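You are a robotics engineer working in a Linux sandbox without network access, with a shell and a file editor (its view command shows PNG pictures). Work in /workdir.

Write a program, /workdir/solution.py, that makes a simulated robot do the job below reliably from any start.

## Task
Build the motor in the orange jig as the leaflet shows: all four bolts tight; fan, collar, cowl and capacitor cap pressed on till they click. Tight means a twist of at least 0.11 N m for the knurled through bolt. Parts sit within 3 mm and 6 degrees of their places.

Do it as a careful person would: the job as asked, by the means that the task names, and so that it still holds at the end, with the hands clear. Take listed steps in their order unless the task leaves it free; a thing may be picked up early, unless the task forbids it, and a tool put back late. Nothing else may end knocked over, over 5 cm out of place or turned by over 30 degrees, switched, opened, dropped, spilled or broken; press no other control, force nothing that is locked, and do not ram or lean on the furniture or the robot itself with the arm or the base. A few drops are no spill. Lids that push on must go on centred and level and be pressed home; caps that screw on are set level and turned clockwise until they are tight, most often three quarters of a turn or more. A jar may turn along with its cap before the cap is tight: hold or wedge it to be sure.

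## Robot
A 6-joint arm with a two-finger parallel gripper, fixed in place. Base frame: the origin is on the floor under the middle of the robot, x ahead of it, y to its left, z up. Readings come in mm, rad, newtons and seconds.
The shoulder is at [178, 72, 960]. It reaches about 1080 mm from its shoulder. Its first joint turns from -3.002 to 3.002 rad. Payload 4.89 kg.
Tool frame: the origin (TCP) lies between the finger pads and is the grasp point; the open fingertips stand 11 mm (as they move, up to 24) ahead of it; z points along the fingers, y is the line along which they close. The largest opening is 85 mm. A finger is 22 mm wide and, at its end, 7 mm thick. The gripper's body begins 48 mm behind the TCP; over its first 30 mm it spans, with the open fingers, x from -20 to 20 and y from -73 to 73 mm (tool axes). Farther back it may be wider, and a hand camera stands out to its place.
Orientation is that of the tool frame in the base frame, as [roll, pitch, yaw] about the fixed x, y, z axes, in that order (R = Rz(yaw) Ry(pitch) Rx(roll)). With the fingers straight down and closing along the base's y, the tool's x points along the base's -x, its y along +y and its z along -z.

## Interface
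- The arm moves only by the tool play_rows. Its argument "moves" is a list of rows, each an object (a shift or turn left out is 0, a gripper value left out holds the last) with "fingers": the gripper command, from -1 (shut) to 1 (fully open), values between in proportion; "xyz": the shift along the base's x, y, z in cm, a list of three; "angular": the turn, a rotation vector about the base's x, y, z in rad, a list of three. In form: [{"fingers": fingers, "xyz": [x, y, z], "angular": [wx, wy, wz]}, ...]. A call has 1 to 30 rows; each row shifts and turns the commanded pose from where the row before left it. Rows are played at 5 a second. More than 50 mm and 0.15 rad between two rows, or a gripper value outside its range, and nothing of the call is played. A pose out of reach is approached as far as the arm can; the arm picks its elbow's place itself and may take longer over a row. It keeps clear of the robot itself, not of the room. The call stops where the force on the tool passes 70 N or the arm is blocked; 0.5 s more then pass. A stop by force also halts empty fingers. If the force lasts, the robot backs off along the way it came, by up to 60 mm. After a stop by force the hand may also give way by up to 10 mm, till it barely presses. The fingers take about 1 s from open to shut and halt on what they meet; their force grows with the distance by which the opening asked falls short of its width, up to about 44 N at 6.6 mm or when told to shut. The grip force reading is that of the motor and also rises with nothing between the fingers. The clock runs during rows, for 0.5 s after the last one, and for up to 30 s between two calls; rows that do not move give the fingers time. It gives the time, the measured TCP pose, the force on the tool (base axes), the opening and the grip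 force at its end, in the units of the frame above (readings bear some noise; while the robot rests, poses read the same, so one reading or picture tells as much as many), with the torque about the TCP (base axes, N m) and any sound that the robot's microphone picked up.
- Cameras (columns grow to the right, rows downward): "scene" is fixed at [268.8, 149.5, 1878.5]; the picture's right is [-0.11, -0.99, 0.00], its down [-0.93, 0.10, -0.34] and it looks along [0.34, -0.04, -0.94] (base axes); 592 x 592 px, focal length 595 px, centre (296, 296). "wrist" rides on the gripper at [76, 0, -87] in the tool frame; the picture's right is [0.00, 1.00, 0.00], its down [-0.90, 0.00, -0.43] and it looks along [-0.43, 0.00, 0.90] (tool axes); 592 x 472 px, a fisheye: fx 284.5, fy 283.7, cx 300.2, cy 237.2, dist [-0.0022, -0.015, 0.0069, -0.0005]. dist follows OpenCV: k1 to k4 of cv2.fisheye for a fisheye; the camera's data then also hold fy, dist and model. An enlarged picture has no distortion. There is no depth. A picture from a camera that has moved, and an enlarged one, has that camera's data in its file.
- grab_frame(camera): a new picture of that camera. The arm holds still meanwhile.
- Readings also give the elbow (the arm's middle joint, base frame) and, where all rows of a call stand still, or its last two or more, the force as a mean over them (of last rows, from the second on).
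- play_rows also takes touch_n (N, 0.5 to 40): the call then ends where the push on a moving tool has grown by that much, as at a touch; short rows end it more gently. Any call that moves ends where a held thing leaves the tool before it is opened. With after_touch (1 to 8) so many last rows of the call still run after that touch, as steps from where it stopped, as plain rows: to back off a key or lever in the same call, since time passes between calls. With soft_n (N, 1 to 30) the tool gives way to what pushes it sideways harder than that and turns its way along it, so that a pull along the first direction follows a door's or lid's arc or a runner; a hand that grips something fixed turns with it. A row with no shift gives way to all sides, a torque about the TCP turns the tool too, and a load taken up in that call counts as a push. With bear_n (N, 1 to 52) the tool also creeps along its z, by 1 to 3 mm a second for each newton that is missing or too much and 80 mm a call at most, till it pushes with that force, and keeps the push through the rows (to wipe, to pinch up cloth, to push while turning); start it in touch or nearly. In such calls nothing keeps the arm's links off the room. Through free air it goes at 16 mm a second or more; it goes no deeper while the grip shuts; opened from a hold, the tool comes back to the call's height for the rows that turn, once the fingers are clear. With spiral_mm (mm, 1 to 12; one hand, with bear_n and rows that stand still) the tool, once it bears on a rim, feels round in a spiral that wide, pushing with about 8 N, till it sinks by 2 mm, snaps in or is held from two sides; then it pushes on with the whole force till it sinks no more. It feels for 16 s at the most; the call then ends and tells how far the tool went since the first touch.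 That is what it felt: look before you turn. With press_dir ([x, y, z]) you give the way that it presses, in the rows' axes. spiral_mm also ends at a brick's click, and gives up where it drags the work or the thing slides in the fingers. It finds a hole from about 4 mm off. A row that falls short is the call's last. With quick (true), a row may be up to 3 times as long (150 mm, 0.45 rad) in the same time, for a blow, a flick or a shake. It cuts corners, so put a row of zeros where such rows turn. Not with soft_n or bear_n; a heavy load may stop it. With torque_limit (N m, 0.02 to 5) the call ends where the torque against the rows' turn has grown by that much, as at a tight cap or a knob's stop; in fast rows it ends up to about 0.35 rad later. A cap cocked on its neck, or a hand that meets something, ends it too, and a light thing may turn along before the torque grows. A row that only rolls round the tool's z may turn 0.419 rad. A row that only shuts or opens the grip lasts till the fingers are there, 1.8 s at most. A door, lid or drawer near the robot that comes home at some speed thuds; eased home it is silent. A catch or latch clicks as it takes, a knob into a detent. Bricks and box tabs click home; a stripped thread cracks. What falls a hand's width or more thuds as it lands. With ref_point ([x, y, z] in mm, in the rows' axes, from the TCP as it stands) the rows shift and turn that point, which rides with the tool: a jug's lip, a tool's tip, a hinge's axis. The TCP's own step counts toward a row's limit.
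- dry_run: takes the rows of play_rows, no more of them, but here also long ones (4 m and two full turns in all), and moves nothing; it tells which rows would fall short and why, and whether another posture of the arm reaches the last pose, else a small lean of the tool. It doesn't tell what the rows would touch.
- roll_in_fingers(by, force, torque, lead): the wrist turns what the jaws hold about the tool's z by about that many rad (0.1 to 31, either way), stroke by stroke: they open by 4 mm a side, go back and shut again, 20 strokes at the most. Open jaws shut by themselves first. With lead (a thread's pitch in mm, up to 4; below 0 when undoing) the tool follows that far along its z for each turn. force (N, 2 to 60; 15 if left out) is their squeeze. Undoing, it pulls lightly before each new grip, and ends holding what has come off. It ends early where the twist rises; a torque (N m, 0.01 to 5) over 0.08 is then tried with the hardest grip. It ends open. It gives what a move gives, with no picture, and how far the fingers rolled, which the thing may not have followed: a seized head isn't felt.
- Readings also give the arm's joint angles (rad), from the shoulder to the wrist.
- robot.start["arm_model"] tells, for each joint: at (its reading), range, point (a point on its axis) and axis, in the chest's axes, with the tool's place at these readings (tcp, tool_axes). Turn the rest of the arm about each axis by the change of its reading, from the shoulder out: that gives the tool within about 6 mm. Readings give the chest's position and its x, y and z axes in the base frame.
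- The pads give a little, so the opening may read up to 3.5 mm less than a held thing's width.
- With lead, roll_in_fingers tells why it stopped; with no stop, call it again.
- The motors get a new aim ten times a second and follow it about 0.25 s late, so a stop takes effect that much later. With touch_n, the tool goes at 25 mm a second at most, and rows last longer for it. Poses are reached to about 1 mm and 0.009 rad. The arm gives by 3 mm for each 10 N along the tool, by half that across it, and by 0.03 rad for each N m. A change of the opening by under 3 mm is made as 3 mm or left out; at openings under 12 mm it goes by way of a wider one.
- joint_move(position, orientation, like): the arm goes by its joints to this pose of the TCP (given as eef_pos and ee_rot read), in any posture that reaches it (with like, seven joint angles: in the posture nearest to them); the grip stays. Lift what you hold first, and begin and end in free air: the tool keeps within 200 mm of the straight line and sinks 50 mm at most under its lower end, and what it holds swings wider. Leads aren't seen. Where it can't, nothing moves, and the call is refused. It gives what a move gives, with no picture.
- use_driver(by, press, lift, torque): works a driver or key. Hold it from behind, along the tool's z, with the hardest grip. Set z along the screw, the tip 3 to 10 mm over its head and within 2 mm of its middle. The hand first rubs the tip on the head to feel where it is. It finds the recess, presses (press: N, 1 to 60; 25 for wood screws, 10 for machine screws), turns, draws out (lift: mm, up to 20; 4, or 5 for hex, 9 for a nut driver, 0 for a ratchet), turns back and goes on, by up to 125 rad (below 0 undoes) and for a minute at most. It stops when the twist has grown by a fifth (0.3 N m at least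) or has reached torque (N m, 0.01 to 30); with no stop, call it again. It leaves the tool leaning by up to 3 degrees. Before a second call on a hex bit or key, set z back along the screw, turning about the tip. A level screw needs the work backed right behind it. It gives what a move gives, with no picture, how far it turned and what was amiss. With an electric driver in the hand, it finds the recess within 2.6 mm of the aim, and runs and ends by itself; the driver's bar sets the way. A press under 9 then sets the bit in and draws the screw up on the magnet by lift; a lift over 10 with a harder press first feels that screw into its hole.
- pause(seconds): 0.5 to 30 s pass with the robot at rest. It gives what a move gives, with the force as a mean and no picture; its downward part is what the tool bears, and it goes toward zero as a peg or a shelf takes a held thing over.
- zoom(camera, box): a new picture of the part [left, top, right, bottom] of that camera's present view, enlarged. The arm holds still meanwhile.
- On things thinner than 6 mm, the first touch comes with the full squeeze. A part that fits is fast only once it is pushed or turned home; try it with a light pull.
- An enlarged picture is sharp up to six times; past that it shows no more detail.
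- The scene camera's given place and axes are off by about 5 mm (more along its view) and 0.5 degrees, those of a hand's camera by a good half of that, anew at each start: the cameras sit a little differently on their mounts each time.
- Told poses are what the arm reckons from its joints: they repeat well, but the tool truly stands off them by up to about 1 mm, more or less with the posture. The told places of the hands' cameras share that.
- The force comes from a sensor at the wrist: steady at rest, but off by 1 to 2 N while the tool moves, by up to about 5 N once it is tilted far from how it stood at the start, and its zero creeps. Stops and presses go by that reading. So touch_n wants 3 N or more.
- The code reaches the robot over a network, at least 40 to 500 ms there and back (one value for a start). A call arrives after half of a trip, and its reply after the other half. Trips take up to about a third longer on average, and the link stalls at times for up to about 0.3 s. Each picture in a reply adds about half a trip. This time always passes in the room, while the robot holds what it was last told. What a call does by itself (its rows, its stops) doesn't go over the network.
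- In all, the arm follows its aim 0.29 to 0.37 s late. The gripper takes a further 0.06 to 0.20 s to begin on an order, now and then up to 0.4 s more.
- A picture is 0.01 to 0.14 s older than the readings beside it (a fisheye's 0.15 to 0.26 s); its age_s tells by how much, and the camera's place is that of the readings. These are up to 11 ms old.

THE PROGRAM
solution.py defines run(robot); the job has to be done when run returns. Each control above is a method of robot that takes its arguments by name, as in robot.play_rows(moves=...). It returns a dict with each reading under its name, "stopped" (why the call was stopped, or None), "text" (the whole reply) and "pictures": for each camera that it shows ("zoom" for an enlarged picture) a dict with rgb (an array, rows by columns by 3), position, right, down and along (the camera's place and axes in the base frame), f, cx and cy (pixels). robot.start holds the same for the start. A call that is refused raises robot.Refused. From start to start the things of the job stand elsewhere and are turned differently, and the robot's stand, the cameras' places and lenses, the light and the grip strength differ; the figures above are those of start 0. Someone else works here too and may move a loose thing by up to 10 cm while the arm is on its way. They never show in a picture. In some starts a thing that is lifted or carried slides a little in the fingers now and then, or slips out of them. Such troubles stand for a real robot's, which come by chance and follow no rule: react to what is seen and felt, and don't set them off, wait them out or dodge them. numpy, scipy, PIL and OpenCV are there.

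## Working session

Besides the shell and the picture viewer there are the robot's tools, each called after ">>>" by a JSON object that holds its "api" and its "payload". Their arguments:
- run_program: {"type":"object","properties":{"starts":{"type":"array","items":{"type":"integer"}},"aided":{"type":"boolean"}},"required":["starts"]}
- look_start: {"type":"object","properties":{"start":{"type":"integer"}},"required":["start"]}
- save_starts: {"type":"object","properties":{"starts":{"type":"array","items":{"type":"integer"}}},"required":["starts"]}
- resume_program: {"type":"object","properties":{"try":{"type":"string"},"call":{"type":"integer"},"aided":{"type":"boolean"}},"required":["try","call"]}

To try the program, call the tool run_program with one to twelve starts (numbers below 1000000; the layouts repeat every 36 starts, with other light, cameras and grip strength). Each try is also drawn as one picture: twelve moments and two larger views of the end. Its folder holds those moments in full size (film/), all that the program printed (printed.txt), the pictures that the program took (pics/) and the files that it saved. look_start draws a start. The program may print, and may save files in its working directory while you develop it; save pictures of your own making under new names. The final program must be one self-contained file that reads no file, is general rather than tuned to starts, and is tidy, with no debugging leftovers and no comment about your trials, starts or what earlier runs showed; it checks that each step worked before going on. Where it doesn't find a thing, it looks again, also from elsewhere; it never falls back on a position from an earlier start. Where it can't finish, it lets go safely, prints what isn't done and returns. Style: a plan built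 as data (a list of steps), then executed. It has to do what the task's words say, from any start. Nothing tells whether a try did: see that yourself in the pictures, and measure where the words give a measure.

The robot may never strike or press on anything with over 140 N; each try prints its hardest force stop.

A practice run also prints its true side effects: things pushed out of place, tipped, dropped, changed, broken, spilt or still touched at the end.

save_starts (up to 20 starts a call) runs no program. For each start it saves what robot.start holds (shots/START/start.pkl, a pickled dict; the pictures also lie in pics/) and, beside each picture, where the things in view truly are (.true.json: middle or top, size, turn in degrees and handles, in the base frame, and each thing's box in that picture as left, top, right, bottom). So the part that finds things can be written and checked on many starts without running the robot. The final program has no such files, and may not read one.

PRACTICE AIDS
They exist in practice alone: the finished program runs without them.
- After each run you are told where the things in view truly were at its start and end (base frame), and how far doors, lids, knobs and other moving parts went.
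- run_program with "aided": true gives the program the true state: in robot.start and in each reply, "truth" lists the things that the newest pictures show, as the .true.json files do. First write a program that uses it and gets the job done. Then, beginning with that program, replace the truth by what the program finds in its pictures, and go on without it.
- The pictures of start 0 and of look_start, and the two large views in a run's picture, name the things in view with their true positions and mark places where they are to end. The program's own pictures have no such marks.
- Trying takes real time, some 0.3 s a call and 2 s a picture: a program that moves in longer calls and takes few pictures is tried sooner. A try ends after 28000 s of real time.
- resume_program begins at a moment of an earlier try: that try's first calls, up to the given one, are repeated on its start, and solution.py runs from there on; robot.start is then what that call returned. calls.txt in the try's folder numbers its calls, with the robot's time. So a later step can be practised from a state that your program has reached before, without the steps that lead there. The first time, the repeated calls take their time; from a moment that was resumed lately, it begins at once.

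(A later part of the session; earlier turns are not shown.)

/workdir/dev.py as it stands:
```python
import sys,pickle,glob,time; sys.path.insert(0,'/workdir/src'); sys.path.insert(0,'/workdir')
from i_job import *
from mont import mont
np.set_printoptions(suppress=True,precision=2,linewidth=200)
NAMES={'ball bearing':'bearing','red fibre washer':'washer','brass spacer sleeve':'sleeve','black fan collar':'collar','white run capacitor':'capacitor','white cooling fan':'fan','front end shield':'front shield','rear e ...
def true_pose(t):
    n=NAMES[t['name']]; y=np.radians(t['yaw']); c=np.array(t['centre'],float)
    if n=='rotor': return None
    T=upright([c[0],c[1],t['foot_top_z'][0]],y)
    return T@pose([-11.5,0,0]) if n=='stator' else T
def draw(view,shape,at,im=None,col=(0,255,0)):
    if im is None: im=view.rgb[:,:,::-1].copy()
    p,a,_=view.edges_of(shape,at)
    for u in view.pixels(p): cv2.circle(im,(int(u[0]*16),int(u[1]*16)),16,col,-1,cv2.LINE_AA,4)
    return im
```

```bash
cd /workdir && wc -l src/* && cat src/h_scout.py && cat faults.json && cat devrun.py
```

```text
      0 src/__pycache__
    223 src/a_arm.py
    187 src/b_shapes.py
    237 src/c_vision.py
    161 src/d_bench.py
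    100 src/e_finder.py
     31 src/f_eye.py
    320 src/g_hands.py
    199 src/h_scout.py
      5 src/head.txt
    256 src/i_job.py
   1719 totalwc: src/__pycache__: Is a directory
```

```bash
cd /workdir && cat src/i_job.py
```

```text
from h_scout import *  # dev

# ---------------------------------------------------------------- the plan


@dataclass
class Step:
    """action: the method of Job that does it. A part's seat lies at `offset`, turned by `yaw`, in the frame of the
    step named by `on`. It can first meet something `entry` over its seat, and may be let go `release` over it."""
    action: str
    name: str
    kind: str = ""
    on: str = ""
    offset: tuple = (0, 0, 0)
    entry: float = 0.0
    release: float = 2.0
    yaw: float = 0.0
    mark: str = ""


PLAN = [
    Step("measure", "jig"),
    Step("survey", "parts"),
    Step("clear", "room in the jig"),
    Step("place", "front shield", "front shield", "jig", (0, 0, 34), entry=7),
    Step("place", "front bearing", "bearing", "front shield", (0, 0, 13), entry=5, release=3.5),
    Step("place", "stator", "stator", "front shield", (0, 0, 8), entry=8, yaw=-QUARTER),
    Step("stand", "rotor upright in the rack", "rotor"),
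    Step("place", "rotor", "rotor", "front shield", (0, 0, -27), entry=56, release=20, mark="stator"),
    Step("place", "sleeve", "sleeve", "rotor", (0, 0, 88), entry=70, release=14),
    Step("place", "rear bearing", "bearing", "rotor", (0, 0, 107), entry=51, release=6),
    Step("place", "washer", "washer", "rotor", (0, 0, 116), entry=42, release=6),
    Step("place", "rear shield", "rear shield", "stator", (0, 0, 68), entry=55),
    *(Step("place", f"bolt {k + 1}", "bolt", "rear shield", (*hole, -69.2), entry=78, release=20, mark="rear shield")
      for k, hole in enumerate(BOLT_HOLES)),
    *(Step("tighten", f"bolt {k} tight", on=f"bolt {k}") for k in (1, 3, 2, 4)),
    Step("press", "fan", "fan", "rear shield", (0, 0, 22.8), entry=32, release=5),
    Step("press", "collar", "collar", "rear shield", (0, 0, 45), entry=11, release=5),
    Step("press", "cowl", "cowl", "rear shield", (0, 0, 2.8), entry=52, release=6),
    Step("place", "capacitor", "capacitor", "stator", (*CUP, 9), entry=25, release=8),
    Step("press", "capacitor cap", "cap", "capacitor", (0, 0, 48), entry=8, release=3.5),
    Step("leave", "hands clear"),
]
TRIES = 7
# A bolt: the grip that clears the shaft, the twist (N m), the thread's pitch and its length (rad).
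BOLT_GRIP, BOLT_TWIST, BOLT_PITCH, BOLT_THREAD = (14.8, 87), 0.18, 0.8, 8 * np.pi


class Job:
    """Carries out the steps of the plan; each can be tried again after a trouble."""

    def __init__(self, robot):
        self.arm = Arm(robot)
        self.eye = Eye(self.arm)
        self.bench = self.hands = self.scout = self.seat = None
        self.parts = {}

    def do(self, step):
        """Tries the step until it has worked; returns whether it did."""
        self.seat = None
        for attempt in range(TRIES):
            try:
                if attempt:
                    self.recover(step)
                getattr(self, step.action)(step)
                return True
            except (Trouble, self.arm.robot.Refused) as trouble:
                print(f"{step.name}: {trouble}")
        return False

    def recover(self, step):
        if self.hands:
            self.hands.withdraw()
            for thing in [thing for thing in self.bench.things if thing.astray]:
                self.scout.find_again(thing, self.seat if thing is self.parts.get(step.name) else None)

    def give_up(self):
        """Puts down what is held and lifts the hand clear, as far as that can be done."""
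        for _ in range(3 if self.hands else 0):
            try:
                return self.hands.withdraw()
            except (Trouble, self.arm.robot.Refused) as trouble:
                print(f"letting go: {trouble}")

    # -- getting ready

    def measure(self, step):
        self.bench = Bench(find_jig(self.arm, self.eye))
        self.hands = Hands(self.arm, self.eye, self.bench)
        self.scout = Scout(self.hands)
        self.scout.measure_jig()
        self.parts[step.name] = self.bench.one("jig")

    def survey(self, step):
        self.scout.survey()

    def clear(self, step):
        """The rotor may lie where the motor is to stand."""
        rotor = self.bench.one("rotor")
        if np.abs(apply(inverse(self.bench.frame) @ rotor.at, rotor.shape.hull())[:, :2]).max(1).min() < 75:
            self.stand(step)

    def stand(self, step):
        """Stands the rotor in the rack's hole, long end up, where it can be taken from above."""
        hands, rotor, rack = self.hands, self.bench.one("rotor"), self.bench.one("rack")
        if not rotor.lying:
            return
        self.scout.go_and_see(rack.at[:3, 3], 230, yaw_of(self.bench.frame))
        hands.locate(rack, 4)
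        rack.astray, self.parts[step.name] = False, rotor
        seats = alike(rotor.shape, rack.at @ pose([0, 0, RACK_FLOOR]))
        self.bring(rotor, seats, ROTOR_SOCKET, 25, lambda grasp: grasp.width > 40 and 0 < grasp.pitch < 1, rack)
        hands.let_go(self.seat)
        if not hands.locate(rotor, 3):
            raise Trouble("the rotor does not stand in the rack")
        rotor.socket = ROTOR_SOCKET

    # -- moving parts

    def open_places(self, thing):
        """Poses on free parts of the table, from which the part is easy to take."""
        spots = self.bench.open_spots(thing, self.arm.shoulder)
        if thing.lying:
            return [on_its_side(thing.shape, spot, np.arctan2(*(spot - self.arm.shoulder)[1::-1]) + turned)
                    for spot in spots for turned in np.r_[TURNS[5:10], -TURNS[5:10]]]
        return [upright(spot, yaw) for spot in spots for yaw in TURNS]

    def set_aside(self, thing, choose):
        """Moves a part to an open place, with a grasp from `choose`; returns whether there was one."""
        grasp, place = choose(thing, self.open_places(thing), 1.0)
        if grasp:
            self.hands.note("aside", thing.kind, grasp.pitch, grasp.width)  # dev
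            self.hands.take(thing, grasp)
            self.hands.lower(place, 0.0, 6.0)
            self.hands.let_go(place)
            thing.socket = 0.0
            if not self.hands.locate(thing, 10):
                raise Trouble(f"the {thing.kind} did not stay where it was put")
        return bool(grasp)

    def make_room(self, thing, seats, release, suits=lambda grasp: True):
        """Chooses a grasp and a seat, and first sets aside the loose parts that would be in the way."""
        hands, bench, ends = self.hands, self.bench, np.array([thing.middle, seats[0][:3, 3]])
        away = {other: np.linalg.norm(ends - other.middle, axis=1).min()
                for other in bench.others(thing) if other.loose and not other.socket}
        near = sorted((other for other in away if away[other] < 220), key=away.get)
        for cleared in [[]] + [[other] for other in near[:5]] + [near]:
            grasp, seat = hands.choose_grasp(thing, seats, release, bench.others(thing, *cleared), suits)
            if grasp and not cleared:
                return grasp, seat
            if grasp and all(self.set_aside(other, hands.choose_grasp) for other in cleared
                             if min(hands.merit(grasp, at, [other]) for at in (thing.at, shifted(seat, release * UP))) < 0):
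                return hands.choose_grasp(thing, seats, release, bench.others(thing), suits)
        return None, None

    def bring(self, thing, seats, entry, release, suits=lambda grasp: True, mark=None):
        """Takes the part and lowers it onto one of the seats, by way of an open place if no grasp suits both."""
        grasp, seat = self.make_room(thing, seats, release, suits)
        if not grasp and not thing.socket and self.set_aside(thing, self.make_room):
            grasp, seat = self.make_room(thing, seats, release, suits)
        if not grasp:
            raise Trouble(f"there is no room to take the {thing.kind}")
        self.seat = seat
        self.hands.note("grasp", thing.kind, grasp.pitch, grasp.aside, grasp.width)  # dev
        self.hands.take(thing, grasp)
        self.hands.lower(seat, entry, release, mark)

    # -- assembling

    def part_and_seats(self, step):
        if step.name not in self.parts:
            free = [thing for thing in self.bench.all(step.kind) if thing.loose]
            self.parts[step.name] = min(free, key=lambda thing: np.linalg.norm(thing.middle - self.bench.frame[:3, 3]))
        thing = self.parts[step.name]
        return thing, alike(thing.shape, self.parts[step.on].at @ upright(step.offset, step.yaw))

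    @staticmethod
    def sits(thing, seat, proud=0.0):
        """Whether the part was last seen on this seat, or no more than `proud` over it."""
        x, y, z = (thing.at - seat)[:3, 3]
        turned = wrap(yaw_of(thing.at) - yaw_of(seat), thing.shape.period) if thing.shape.period else 0.0
        slack = 3.0 if thing.shape.slender else 1.6
        level_enough = lean_of(thing.at) < min(0.07, 2 / thing.shape.radius)
        return np.hypot(x, y) < 2.4 and -slack < z < slack + proud and level_enough and abs(turned) < 0.07

    def accept(self, thing, seat):
        """Checks that the part sits on its seat, and notes where exactly."""
        if not self.sits(thing, seat):
            self.hands.note("askew", (thing.at - seat)[:3, 3], lean_of(thing.at))  # dev
            raise Trouble(f"the {thing.kind} does not sit right")
        yaw = yaw_of(seat) + (wrap(yaw_of(thing.at) - yaw_of(seat), thing.shape.period) if thing.shape.period else 0.0)
        thing.at, thing.loose = upright(np.r_[thing.middle[:2], seat[2, 3]], yaw), False

    def put_on(self, thing, seats, step):
        self.bring(thing, seats, step.entry, step.release, mark=self.parts.get(step.mark))
        self.hands.let_go(self.seat)
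        thing.socket = step.entry
        if not self.hands.locate(thing, 3, PROPPED):
            raise Trouble(f"the {thing.kind} is not on its seat")

    def place(self, step):
        thing, seats = self.part_and_seats(step)
        if thing.kind == "rotor":
            self.stand(step)
        if not self.sits(thing, seats[0]):
            self.put_on(thing, seats, step)
        self.accept(thing, seats[0])

    def tighten(self, step):
        """Rolls the bolt's head between the fingers until its thread is used up and the twist is reached."""
        arm, hands, bolt = self.arm, self.hands, self.parts[step.on]
        bolt.at = upright(bolt.at[:3, 3], np.arctan2(*(bolt.middle - arm.shoulder)[1::-1]))
        hands.straddle(bolt, Grasp(0.0, 0.0, *BOLT_GRIP))
        for _ in range(4):
            reply = arm.note(arm.robot.roll_in_fingers(by=31, force=15, torque=BOLT_TWIST, lead=BOLT_PITCH))
            turned = min(reply.get("fingers rolled", 0.0), BOLT_THREAD - bolt.turned)
            bolt.at, bolt.turned = shifted(bolt.at, -BOLT_PITCH * turned / (2 * np.pi) * UP), bolt.turned + turned
            if reply["stopped"]:
                break
        hands.rise(40)
        if "torque asked" not in (reply["stopped"] or ""):
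            raise Trouble("the bolt does not come tight")
        if bolt.turned < 0.75 * BOLT_THREAD:
            raise Trouble("the bolt binds before its head is down")

    def press(self, step):
        """Puts the part on, and presses it until it has clicked."""
        arm, hands = self.arm, self.hands
        thing, seats = self.part_and_seats(step)
        clicks = sum(earlier.action == "press" for earlier in PLAN[:PLAN.index(step) + 1])
        if arm.clicks < clicks:
            self.put_on(thing, seats, step)
            if not self.sits(thing, seats[0], step.release):
                raise Trouble(f"the {thing.kind} does not sit right")
        if arm.clicks < clicks:
            hands.press(thing, self.seat)
        if arm.clicks < clicks:
            raise Trouble(f"the {thing.kind} does not click")
        thing.at = self.seat
        hands.locate(thing, 3, PROPPED)
        hands.note("FINAL", (thing.at - self.seat)[:3, 3])  # dev
        thing.at, thing.loose, thing.astray = self.seat, False, False

    def leave(self, step):
        self.hands.rise(80)


def run(robot):
    job = Job(robot)
    for done, step in enumerate(PLAN):
        print_step(job, step)  # dev
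        if not job.do(step):
            job.give_up()
            print("Not done: " + ", ".join(step.name for step in PLAN[done:]))
            return
    print("The motor is built.")
```

```bash
cd /workdir && cat src/h_scout.py; cat faults.json; cat devrun.py; cat devsol.py; cat sm.sh
```

```text
from g_hands import *  # dev

# ---------------------------------------------------------------- looking for things

SOUGHT = ["rack", "rear shield", "front shield", "stator", "cowl", "fan", "capacitor", "rotor", "bearing", "bearing",
          "washer", "sleeve", "cap", "collar"]
STATIONS = [(150, -135), (150, 135), (150, 400), (-90, 400), (-90, 135), (-90, -135), (-90, -400), (150, -400)]
# Each further round of looking comes from another side and asks less of a match.
ROUNDS = [(0.0, 0.66), (0.9, 0.58), (-0.9, 0.5), (2.2, 0.47)]
# Heading, slant and tilt of the views of the jig from which the camera's mount is measured.
MOUNT_VIEWS = [(0, 0.3, 0), (1.5, 0.3, 0), (-1.5, 0.3, 0), (0, 0.75, 0.45), (0, -0.15, -0.45), (0, -0.05, 0), (1, 0.7, 0.4)]


def find_jig(arm, eye):
    """The jig's rough pose, with x away from the robot."""
    start, scene = arm.tool, arm.robot.start["pictures"]["scene"]
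    levels = (start[2, 3] - 450, start[2, 3] - 100)
    for swing in (0, 0.7, -0.7, 1.4, -1.4):
        if swing:
            arm.move(shifted(upright([0, 0, 0], swing) @ start, 100 * UP))
            scene = arm.robot.grab_frame(camera="scene")["pictures"]["scene"]
        at, share = jig_in(View(scene, told_pose(scene)), levels)
        if share < 0.7:
            at, share = jig_in(eye.look(apply(arm.tool @ eye.mount, [0, 0, 300]), 600), levels)
        if share > 0.6:
            bearing = np.arctan2(*(at[:3, 3] - arm.shoulder)[1::-1])
            return upright(at[:3, 3], bearing + wrap(yaw_of(at) - bearing, QUARTER))
    raise Trouble("the jig is not to be seen")


class Scout:
    """Finds out where the things on the bench are."""

    def __init__(self, hands):
        self.hands, self.arm, self.eye, self.bench = hands, hands.arm, hands.eye, hands.bench

    def go_and_see(self, point, height, heading):
        """Moves the camera this high over the table, to where it sees the point as steeply as the arm allows."""
        point = np.array([point[0], point[1], self.bench.table])
        outward = np.arctan2(*(point - self.arm.shoulder)[1::-1])
        tools = [self.eye.viewpoint(point, height, outward + share * wrap(heading - outward), slant, tilt)
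                 for slant, tilt in ((0.2, 0), (0.35, 0), (0.45, 0.15), (0.6, 0.3), (0.75, 0.45), (0.9, 0.6))
                 for share in (1, 0.5)]
        balls = hand_balls(FULL_OPENING, tip_ahead(FULL_OPENING))
        free = [tool for tool in tools if self.arm.reaches(tool) and self.hands.lowest([tool], balls, 20)[0] <= tool[2, 3]]
        if free or height > 450:
            self.hands.travel(free[0] if free else self.hands.within_reach(tools[-1]), FULL_OPENING)
        else:
            self.go_and_see(point, height + 60, heading)

    def measure_jig(self):
        """Finds the jig exactly, and with it the table's height and the true mount of the camera."""
        bench, jig = self.bench, self.bench.one("jig")
        self.go_and_see(jig.middle, 390, yaw_of(jig.at))
        at, share = jig_in(self.eye.look(jig.middle, 160), (bench.table - 70, bench.table + 70))
        if share < 0.4:
            raise Trouble("the jig is not where it seemed to be")
        at = upright(at[:3, 3], yaw_of(jig.at) + wrap(yaw_of(at) - yaw_of(jig.at), QUARTER))
        middle, views = apply(at, [0, 0, 20]), []
        for heading, slant, tilt in MOUNT_VIEWS:
            tool = self.eye.viewpoint(middle, 260 * np.cos(slant), yaw_of(at) + heading, slant, tilt)
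            self.hands.travel(self.hands.within_reach(tool))
            views.append(self.eye.look(middle, 100))
        fix, at, share = calibrate(views, jig.shape, at)
        self.hands.note("calibrated", fix[:3, 3], at[:3, 3], share)  # dev
        if share < 0.6:
            raise Trouble("the views of the jig do not agree")
        self.eye.mount = self.eye.mount @ fix
        jig.at, bench.frame, bench.table = at, at, at[2, 3]

    def candidates(self, view, thing, feet):
        """Poses, at these heights over the table, in which the thing may be in this picture; the likeliest first."""
        shape, bench, found = thing.shape, self.bench, []
        postures = [False] * (not shape.slender) + [True] * (shape.slender or thing.astray and bool(shape.toppled))
        for foot in {0, *feet, REST_HEIGHT * (thing.kind == "washer")}:
            for lying in postures:
                colours = shape.toppled[3] if lying else shape.colours
                size, top = max(outer for _, _, outer, _ in colours), colours[0][0] * UP
                free = [place for score, place in view.spots(colours, bench.table + foot, np.clip(size / 18, 1, 3), 25)
                        if score > 0.3 and bench.spans(place) and view.shows(place[None] + top, 12)[0]
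                        and bench.gap(place + top) > 1 and (foot <= REST_HEIGHT or bench.gap(place) < 3)]
                found += [examine(view, shape, place, lying) for place in free[:2 if thing.kind == "rotor" else 4]]
        return [at for at, share in sorted(found, key=lambda item: -item[1])[:3] if share > 0.3]

    def recognise(self, wide, thing, feet, sure):
        """Looks closely at the thing's candidates. Returns the pose and picture of one that is surely it, or None."""
        shape, best = thing.shape, (sure, None)
        for thing.at in self.candidates(wide, thing, feet):
            close = self.hands.look_at(thing, 30 if thing.kind == "washer" else 12)
            at, share = best_fit([close], shape, search([close], shape, [thing.at], 3), FLAT)
            if 0.25 < share < 0.7 and (thing.lying or thing.astray):
                other, better = prop_up([close], shape, at, self.bench.table)
                if better > share + 0.08:
                    at, share = other, better - 0.04
            self.hands.seen("scan", close, thing, at, share)  # dev
            share += 0.14 * thing.lying
            if share > best[0] and close.edges_of(shape, at)[2] > 0.55:
                best = share, (at, close)
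            if best[0] > 0.78:
                break
        return best[1]

    def scan(self, point, height, heading, sought, sure, feet=()):
        """Looks round the point for the sought things, and moves those it recognises to the bench."""
        bench, unsure = self.bench, []
        self.go_and_see(point, height, heading)
        wide = self.eye.look(np.array([point[0], point[1], bench.table]), 0.72 * height)
        for thing in list(sought):
            wide.screens = wide.screens[:1] + bench.screens()
            found = self.recognise(wide, thing, feet, sure)
            if found:
                sought.remove(thing)
                self.enter(thing, *found)
                flat = lean_of(thing.at) < 0.01 and (thing.at[2, 3] < bench.table + 1 or bench.on_rest(thing))
                unsure += [thing] * (thing.kind == "stator" or not flat and thing.loose)
        for thing in unsure:
            if not self.size_up(thing):
                thing.astray = True
                bench.things.remove(thing)
                sought.append(thing)
        return wide

    def enter(self, thing, at, view):
        """Puts a thing that was found on the bench, with what belongs to it."""
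        bench = self.bench
        thing.at, thing.astray, thing.socket, thing.loose = at, False, 0.0, thing.kind != "rack"
        bench.things.append(thing)
        if thing.kind == "rack":
            for slot in RACK_SLOTS:
                bench.add("bolt", at @ pose([*slot, RACK_FLOOR]), True, BOLT_SOCKET)
        if thing.kind == "washer" and abs(at[2, 3] - bench.table - REST_HEIGHT) < 3:
            bench.things = bench.others(*bench.all("rest"))
            view.screens = view.screens[:1] + bench.screens()
            rest, share = examine(view, SHAPES["rest"], np.r_[at[:2, 3], bench.table], False)
            self.hands.seen("rest", view, Thing("rest", rest), rest, share)  # dev
            bench.add("rest", rest, False)

    def size_up(self, thing):
        """Measures a thing from several sides, since it may rest on others or be the other way round.
        Tells whether it is what it seemed to be."""
        shape, table = thing.shape, self.bench.table
        views, bearing = [], np.arctan2(*(thing.middle - self.arm.shoulder)[1::-1])
        for turned in (0.0, 1.1, -1.1):
            self.go_and_see(thing.middle - 35 * level(bearing + turned), thing.middle[2] - table + 205, bearing + turned)
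            views.append(self.hands.look_at(thing, 20))
        at, share = thing.at, 0.0
        for first in range(3):
            if share < 0.52:
                at, share = max((at, share), prop_up(views[first:] + views[:first], shape, at, table), key=lambda item: item[1])
        flat = laid_flat(shape, at, table)
        if np.linalg.norm(apply(at, shape.hull()) - apply(flat, shape.hull()), axis=1).max() < 3:
            at, share = best_fit(views, shape, [flat], FLAT)
        for view in views: self.hands.seen("size", view, thing, at, share)  # dev
        thing.at = at
        return share > 0.4

    def sweep(self, sought):
        """Goes over the whole table until the sought things and the leaflet are found."""
        bench, views = self.bench, []
        for turned, sure in ROUNDS:
            for station in STATIONS:
                if not sought and bench.all("leaflet"):
                    return
                view = self.scan(apply(bench.frame, [*station, 0]), 390, yaw_of(bench.frame) + turned, sought, sure)
                views = views[-1:] + [view]
                if len(views) > 1 and not bench.all("leaflet"):
                    leaflet = leaflet_in(views, bench.frame)
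                    if leaflet is not None:
                        bench.add("leaflet", leaflet, False)
            for thing in sought:
                thing.astray = thing.kind != "rack"
        if sought:
            raise Trouble("not to be seen: " + ", ".join(thing.kind for thing in sought))

    def survey(self):
        self.bench.things = self.bench.all("jig")
        self.sweep([Thing(kind, None) for kind in SOUGHT])

    def find_again(self, thing, seat=None):
        """Looks for a part that is astray: on its seat, round where it was last known, then everywhere."""
        bench, last, middle = self.bench, thing.at, thing.middle
        bearing = np.arctan2(*(middle - self.arm.shoulder)[1::-1])
        for expected in (seat, self.hands.home if thing.socket else None):
            if expected is not None and np.linalg.norm((expected - last)[:2, 3]) < 25:
                thing.at = expected
                self.go_and_see(thing.middle, thing.middle[2] - bench.table + 260, bearing)
                if self.hands.locate(thing, 4, PROPPED):
                    return
        bench.things.remove(thing)
        sought = [thing]
        try:
            for turned, sure in ROUNDS[:3]:
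                if sought:
                    self.scan(middle, 350, bearing + turned, sought, sure, bench.ledges(middle))
            self.sweep(sought)
        finally:
            if sought:
                thing.at = last
                bench.things.append(thing)
{"13": {"skip": ["bolt"]}, "4": {"skip": ["bolt"], "drop": {"washer": 0.5, "sleeve": 0.5}}, "6": {"skip": ["bolt"], "drop": {"rotor upright in the rack": 0.5, "capacitor": 0.5}}, "2": {"skip": ["bolt"], "drop": {"rotor": 0.5, "capacitor cap": 0.5}}, "8": {"skip": ["tight|fan|collar|cowl|capac"], "drop": {"bolt 1": 0.5, "bolt 2": 0.3, "bolt 3": 0.7}}, "10": {"skip": ["bolt"], "drop": {"front bearing": 0.6, "stator": 0.5, "rear shield": 0.5, "fan": 0.5, "collar": 0.5, "cowl": 0.5}}, "12": {"skip": ["bolt"], "drop": {"washer": 0.75, "rear bearing": 0.7}}, "14": {"skip": ["bolt"], "drop": {"sleeve": 0.7, "capacitor": 0.75, "collar": 0.75}}, "15": {"skip": ["bolt"], "drop": {"front shield": 0.75, "stator": 0.75, "fan": 0.75, "capacitor cap": 0.75}}, "17": {"skip": ["bolt"]}, "18": {"skip": ["bolt"]}, "19": {"skip": ["bolt"]}}"""dev harness: counts calls, keeps overlays, logs"""
import os,pickle,time,sys,builtins,traceback
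from dev import *
import i_job
cv2.setNumThreads(1)
def log(*a):
    with open('log.txt','a') as f: builtins.print(*[np.round(x,2) if isinstance(x,(float,np.floating)) else x for x in a],file=f)
class Counted:
    def __init__(self,robot,n=0): self.r=robot; self.n=n; self.start=robot.start; self.truth=[]
    def __getattr__(self,name):
        f=getattr(self.r,name)
        if not callable(f) or isinstance(f,type): return f
        def call(**k):
            self.n+=1; out=f(**k)
            if out.get('truth'):
                self.truth=out['truth']; watch(self,out['truth'])
            if name not in('zoom','grab_frame'):
                odd={a:b for a,b in out.items() if a not in ('pictures','text','truth','clock','eef_pos','ee_rot','wrist_torque','grasp_force','joint angles','elbow','chest position','chest axes','stopped','wrist_force','width','mean force') and 'allow' not in a}
                log('      #%d %.0fs %s %s'%(self.n,out['clock'],name[:5],{a:b for a,b in k.items() if a!='moves'} or ''),np.round(out['eef_pos'],1),'F',out['wrist_force'],'w',out['width'],odd or '',(out['stopped'] or '')[:70])
            return out
        return call
def true_error(truth,thing,at):
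    mid=apply(at,[11.5*(thing.kind=='stator'),0,thing.shape.height/2])
    c=[t for t in truth if NAMES.get(t['name'])==thing.kind]
    if not c: return ''
    t=min(c,key=lambda t:np.linalg.norm(mid-t['centre']))
    return 'ERR %s tilt %s'%((mid-t['centre']).round(1),t.get('tilt'))
def seen(self,what,view,thing,at,share):
    n=self.arm.robot.n
    log(f'   #{n} {what} {thing.kind}: moved',at[:3,3]-thing.at[:3,3],np.degrees(turn_vector(at[:3,:3]@thing.at[:3,:3].T)).round(1),'share %.2f'%share,'at',(at[:3,3]-self.bench.table*UP).round(1),true_error(self.arm.robot.truth,thing,at) if what!='hold-loose' else '')
    if what!='hold-loose' and (what!='scan' or share>.45): cv2.imwrite(f'o_{n:03d}_{what}_{thing.kind.replace(" ","_")}_{id(view)%97}.jpg',draw(view,thing.shape,at),[1,88])
    if what in('hold','locate','size') and share<.62:
        os.makedirs('v',exist_ok=True)
        pickle.dump((cv2.imencode('.png',view.rgb)[1],view.f,view.centre,view.camera,view.screens,thing.kind,thing.at,at,self.arm.tool),open(f'v/{n:03d}_{what}.pkl','wb'))
def loadview(path):
    png,f,c,cam,scr,kind,at0,at,tool=pickle.load(open(path,'rb'))
    return View(dict(rgb=cv2.imdecode(png,1),f=f,cx=c[0]+.5,cy=c[1]+.5),cam,scr),kind,at0,at,tool
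Hands.seen=seen
Hands.note=lambda self,*a: log('  ',*a)
T0=time.time()
def print_step(job,step):
    log(f'== {step.name} at call {job.arm.robot.n}, clock {job.arm.reply["clock"]}, real {time.time()-T0:.0f}, cpu {time.process_time():.0f}')
    NOW.update(job=job,step=step)
    r=job.arm.robot; job.arm.robot=None
    os.makedirs('j',exist_ok=True); pickle.dump((job,r.n),open(f'j/{step.name.replace(" ","_")}.pkl','wb')); job.arm.robot=r
i_job.print_step=print_step
def both(*a): log('!!',*a); builtins.print(*a)
i_job.print=both
LAST={}; NOW={}
def watch(robot,truth):
    for t in truth:
        if t['name'] in('ball bearing','knurled through bolt'): continue
        c=np.array(t['centre'],float); old=LAST.get(t['name'])
        job=NOW.get('job'); step=NOW.get('step')
        if old is not None and np.linalg.norm(c-old[0])>4 and job and job.hands and NAMES.get(t['name'])!=step.kind and not(job.hands.held and job.hands.held.kind==NAMES.get(t['name'])):
            log('   ** moved',t['name'],old[0],'(call %d) ->'%old[1],c,'call',robot.n)
        LAST[t['name']]=c,robot.n
import json,re
m=re.search(r'start(\d+)',os.getcwd())
CONF=json.load(open('/workdir/faults.json')).get(m.group(1),{}) if m and os.path.exists('/workdir/faults.json') else {}
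_travel,_play=Hands.travel,Arm.play
def travel(self,goal,opening=None):
    todo=CONF.get('drop',{}); step=NOW.get('step')
    if self.held and step and step.name in todo and self.held.kind==step.kind:
        share=todo.pop(step.name)
        def play(arm,rows,**o):
            Arm.play=_play; k=max(1,int(share*len(rows))); some=[dict(r) for r in rows[:k+2]]
            some[k-1]['fingers']=finger_command(min(self.gripped+14,85)); arm.loaded=False
            arm.play(some); arm.set_opening(0); arm.loaded=True
            log('   ** dropped on purpose at',(arm.tool@self.in_hand)[:3,3]-self.bench.table*UP)
            raise Dropped('a part slipped out of the fingers')
        Arm.play=play
    _travel(self,goal,opening)
Hands.travel=travel
def run(robot):
    i_job.PLAN[:]=[s for s in i_job.PLAN if not any(re.search(p,s.name) for p in CONF.get('skip',[]))]
    i_job.run(Counted(robot))
import os,sys; os.environ['OPENBLAS_NUM_THREADS']='1'; sys.path.insert(0,'/workdir')
from devrun import run
#!/bin/bash
# sm.sh RUN : troubles and progress of each try of a batch
for d in $(ls -d /workdir/runs/$1_start* | sort -V); do echo "--- $(basename $d): $(grep '^==' $d/log.txt | tail -1 | cut -c4-)"; awk '/^ *#[0-9]+ /{match($0,/#[0-9]+/); n=substr($0,RSTART,RLENGTH)} /^!!/{print "  " n " " substr($0,4,110)}' $d/log.txt | uniq -f1 -c | sed 's/^ *//' ; done
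```

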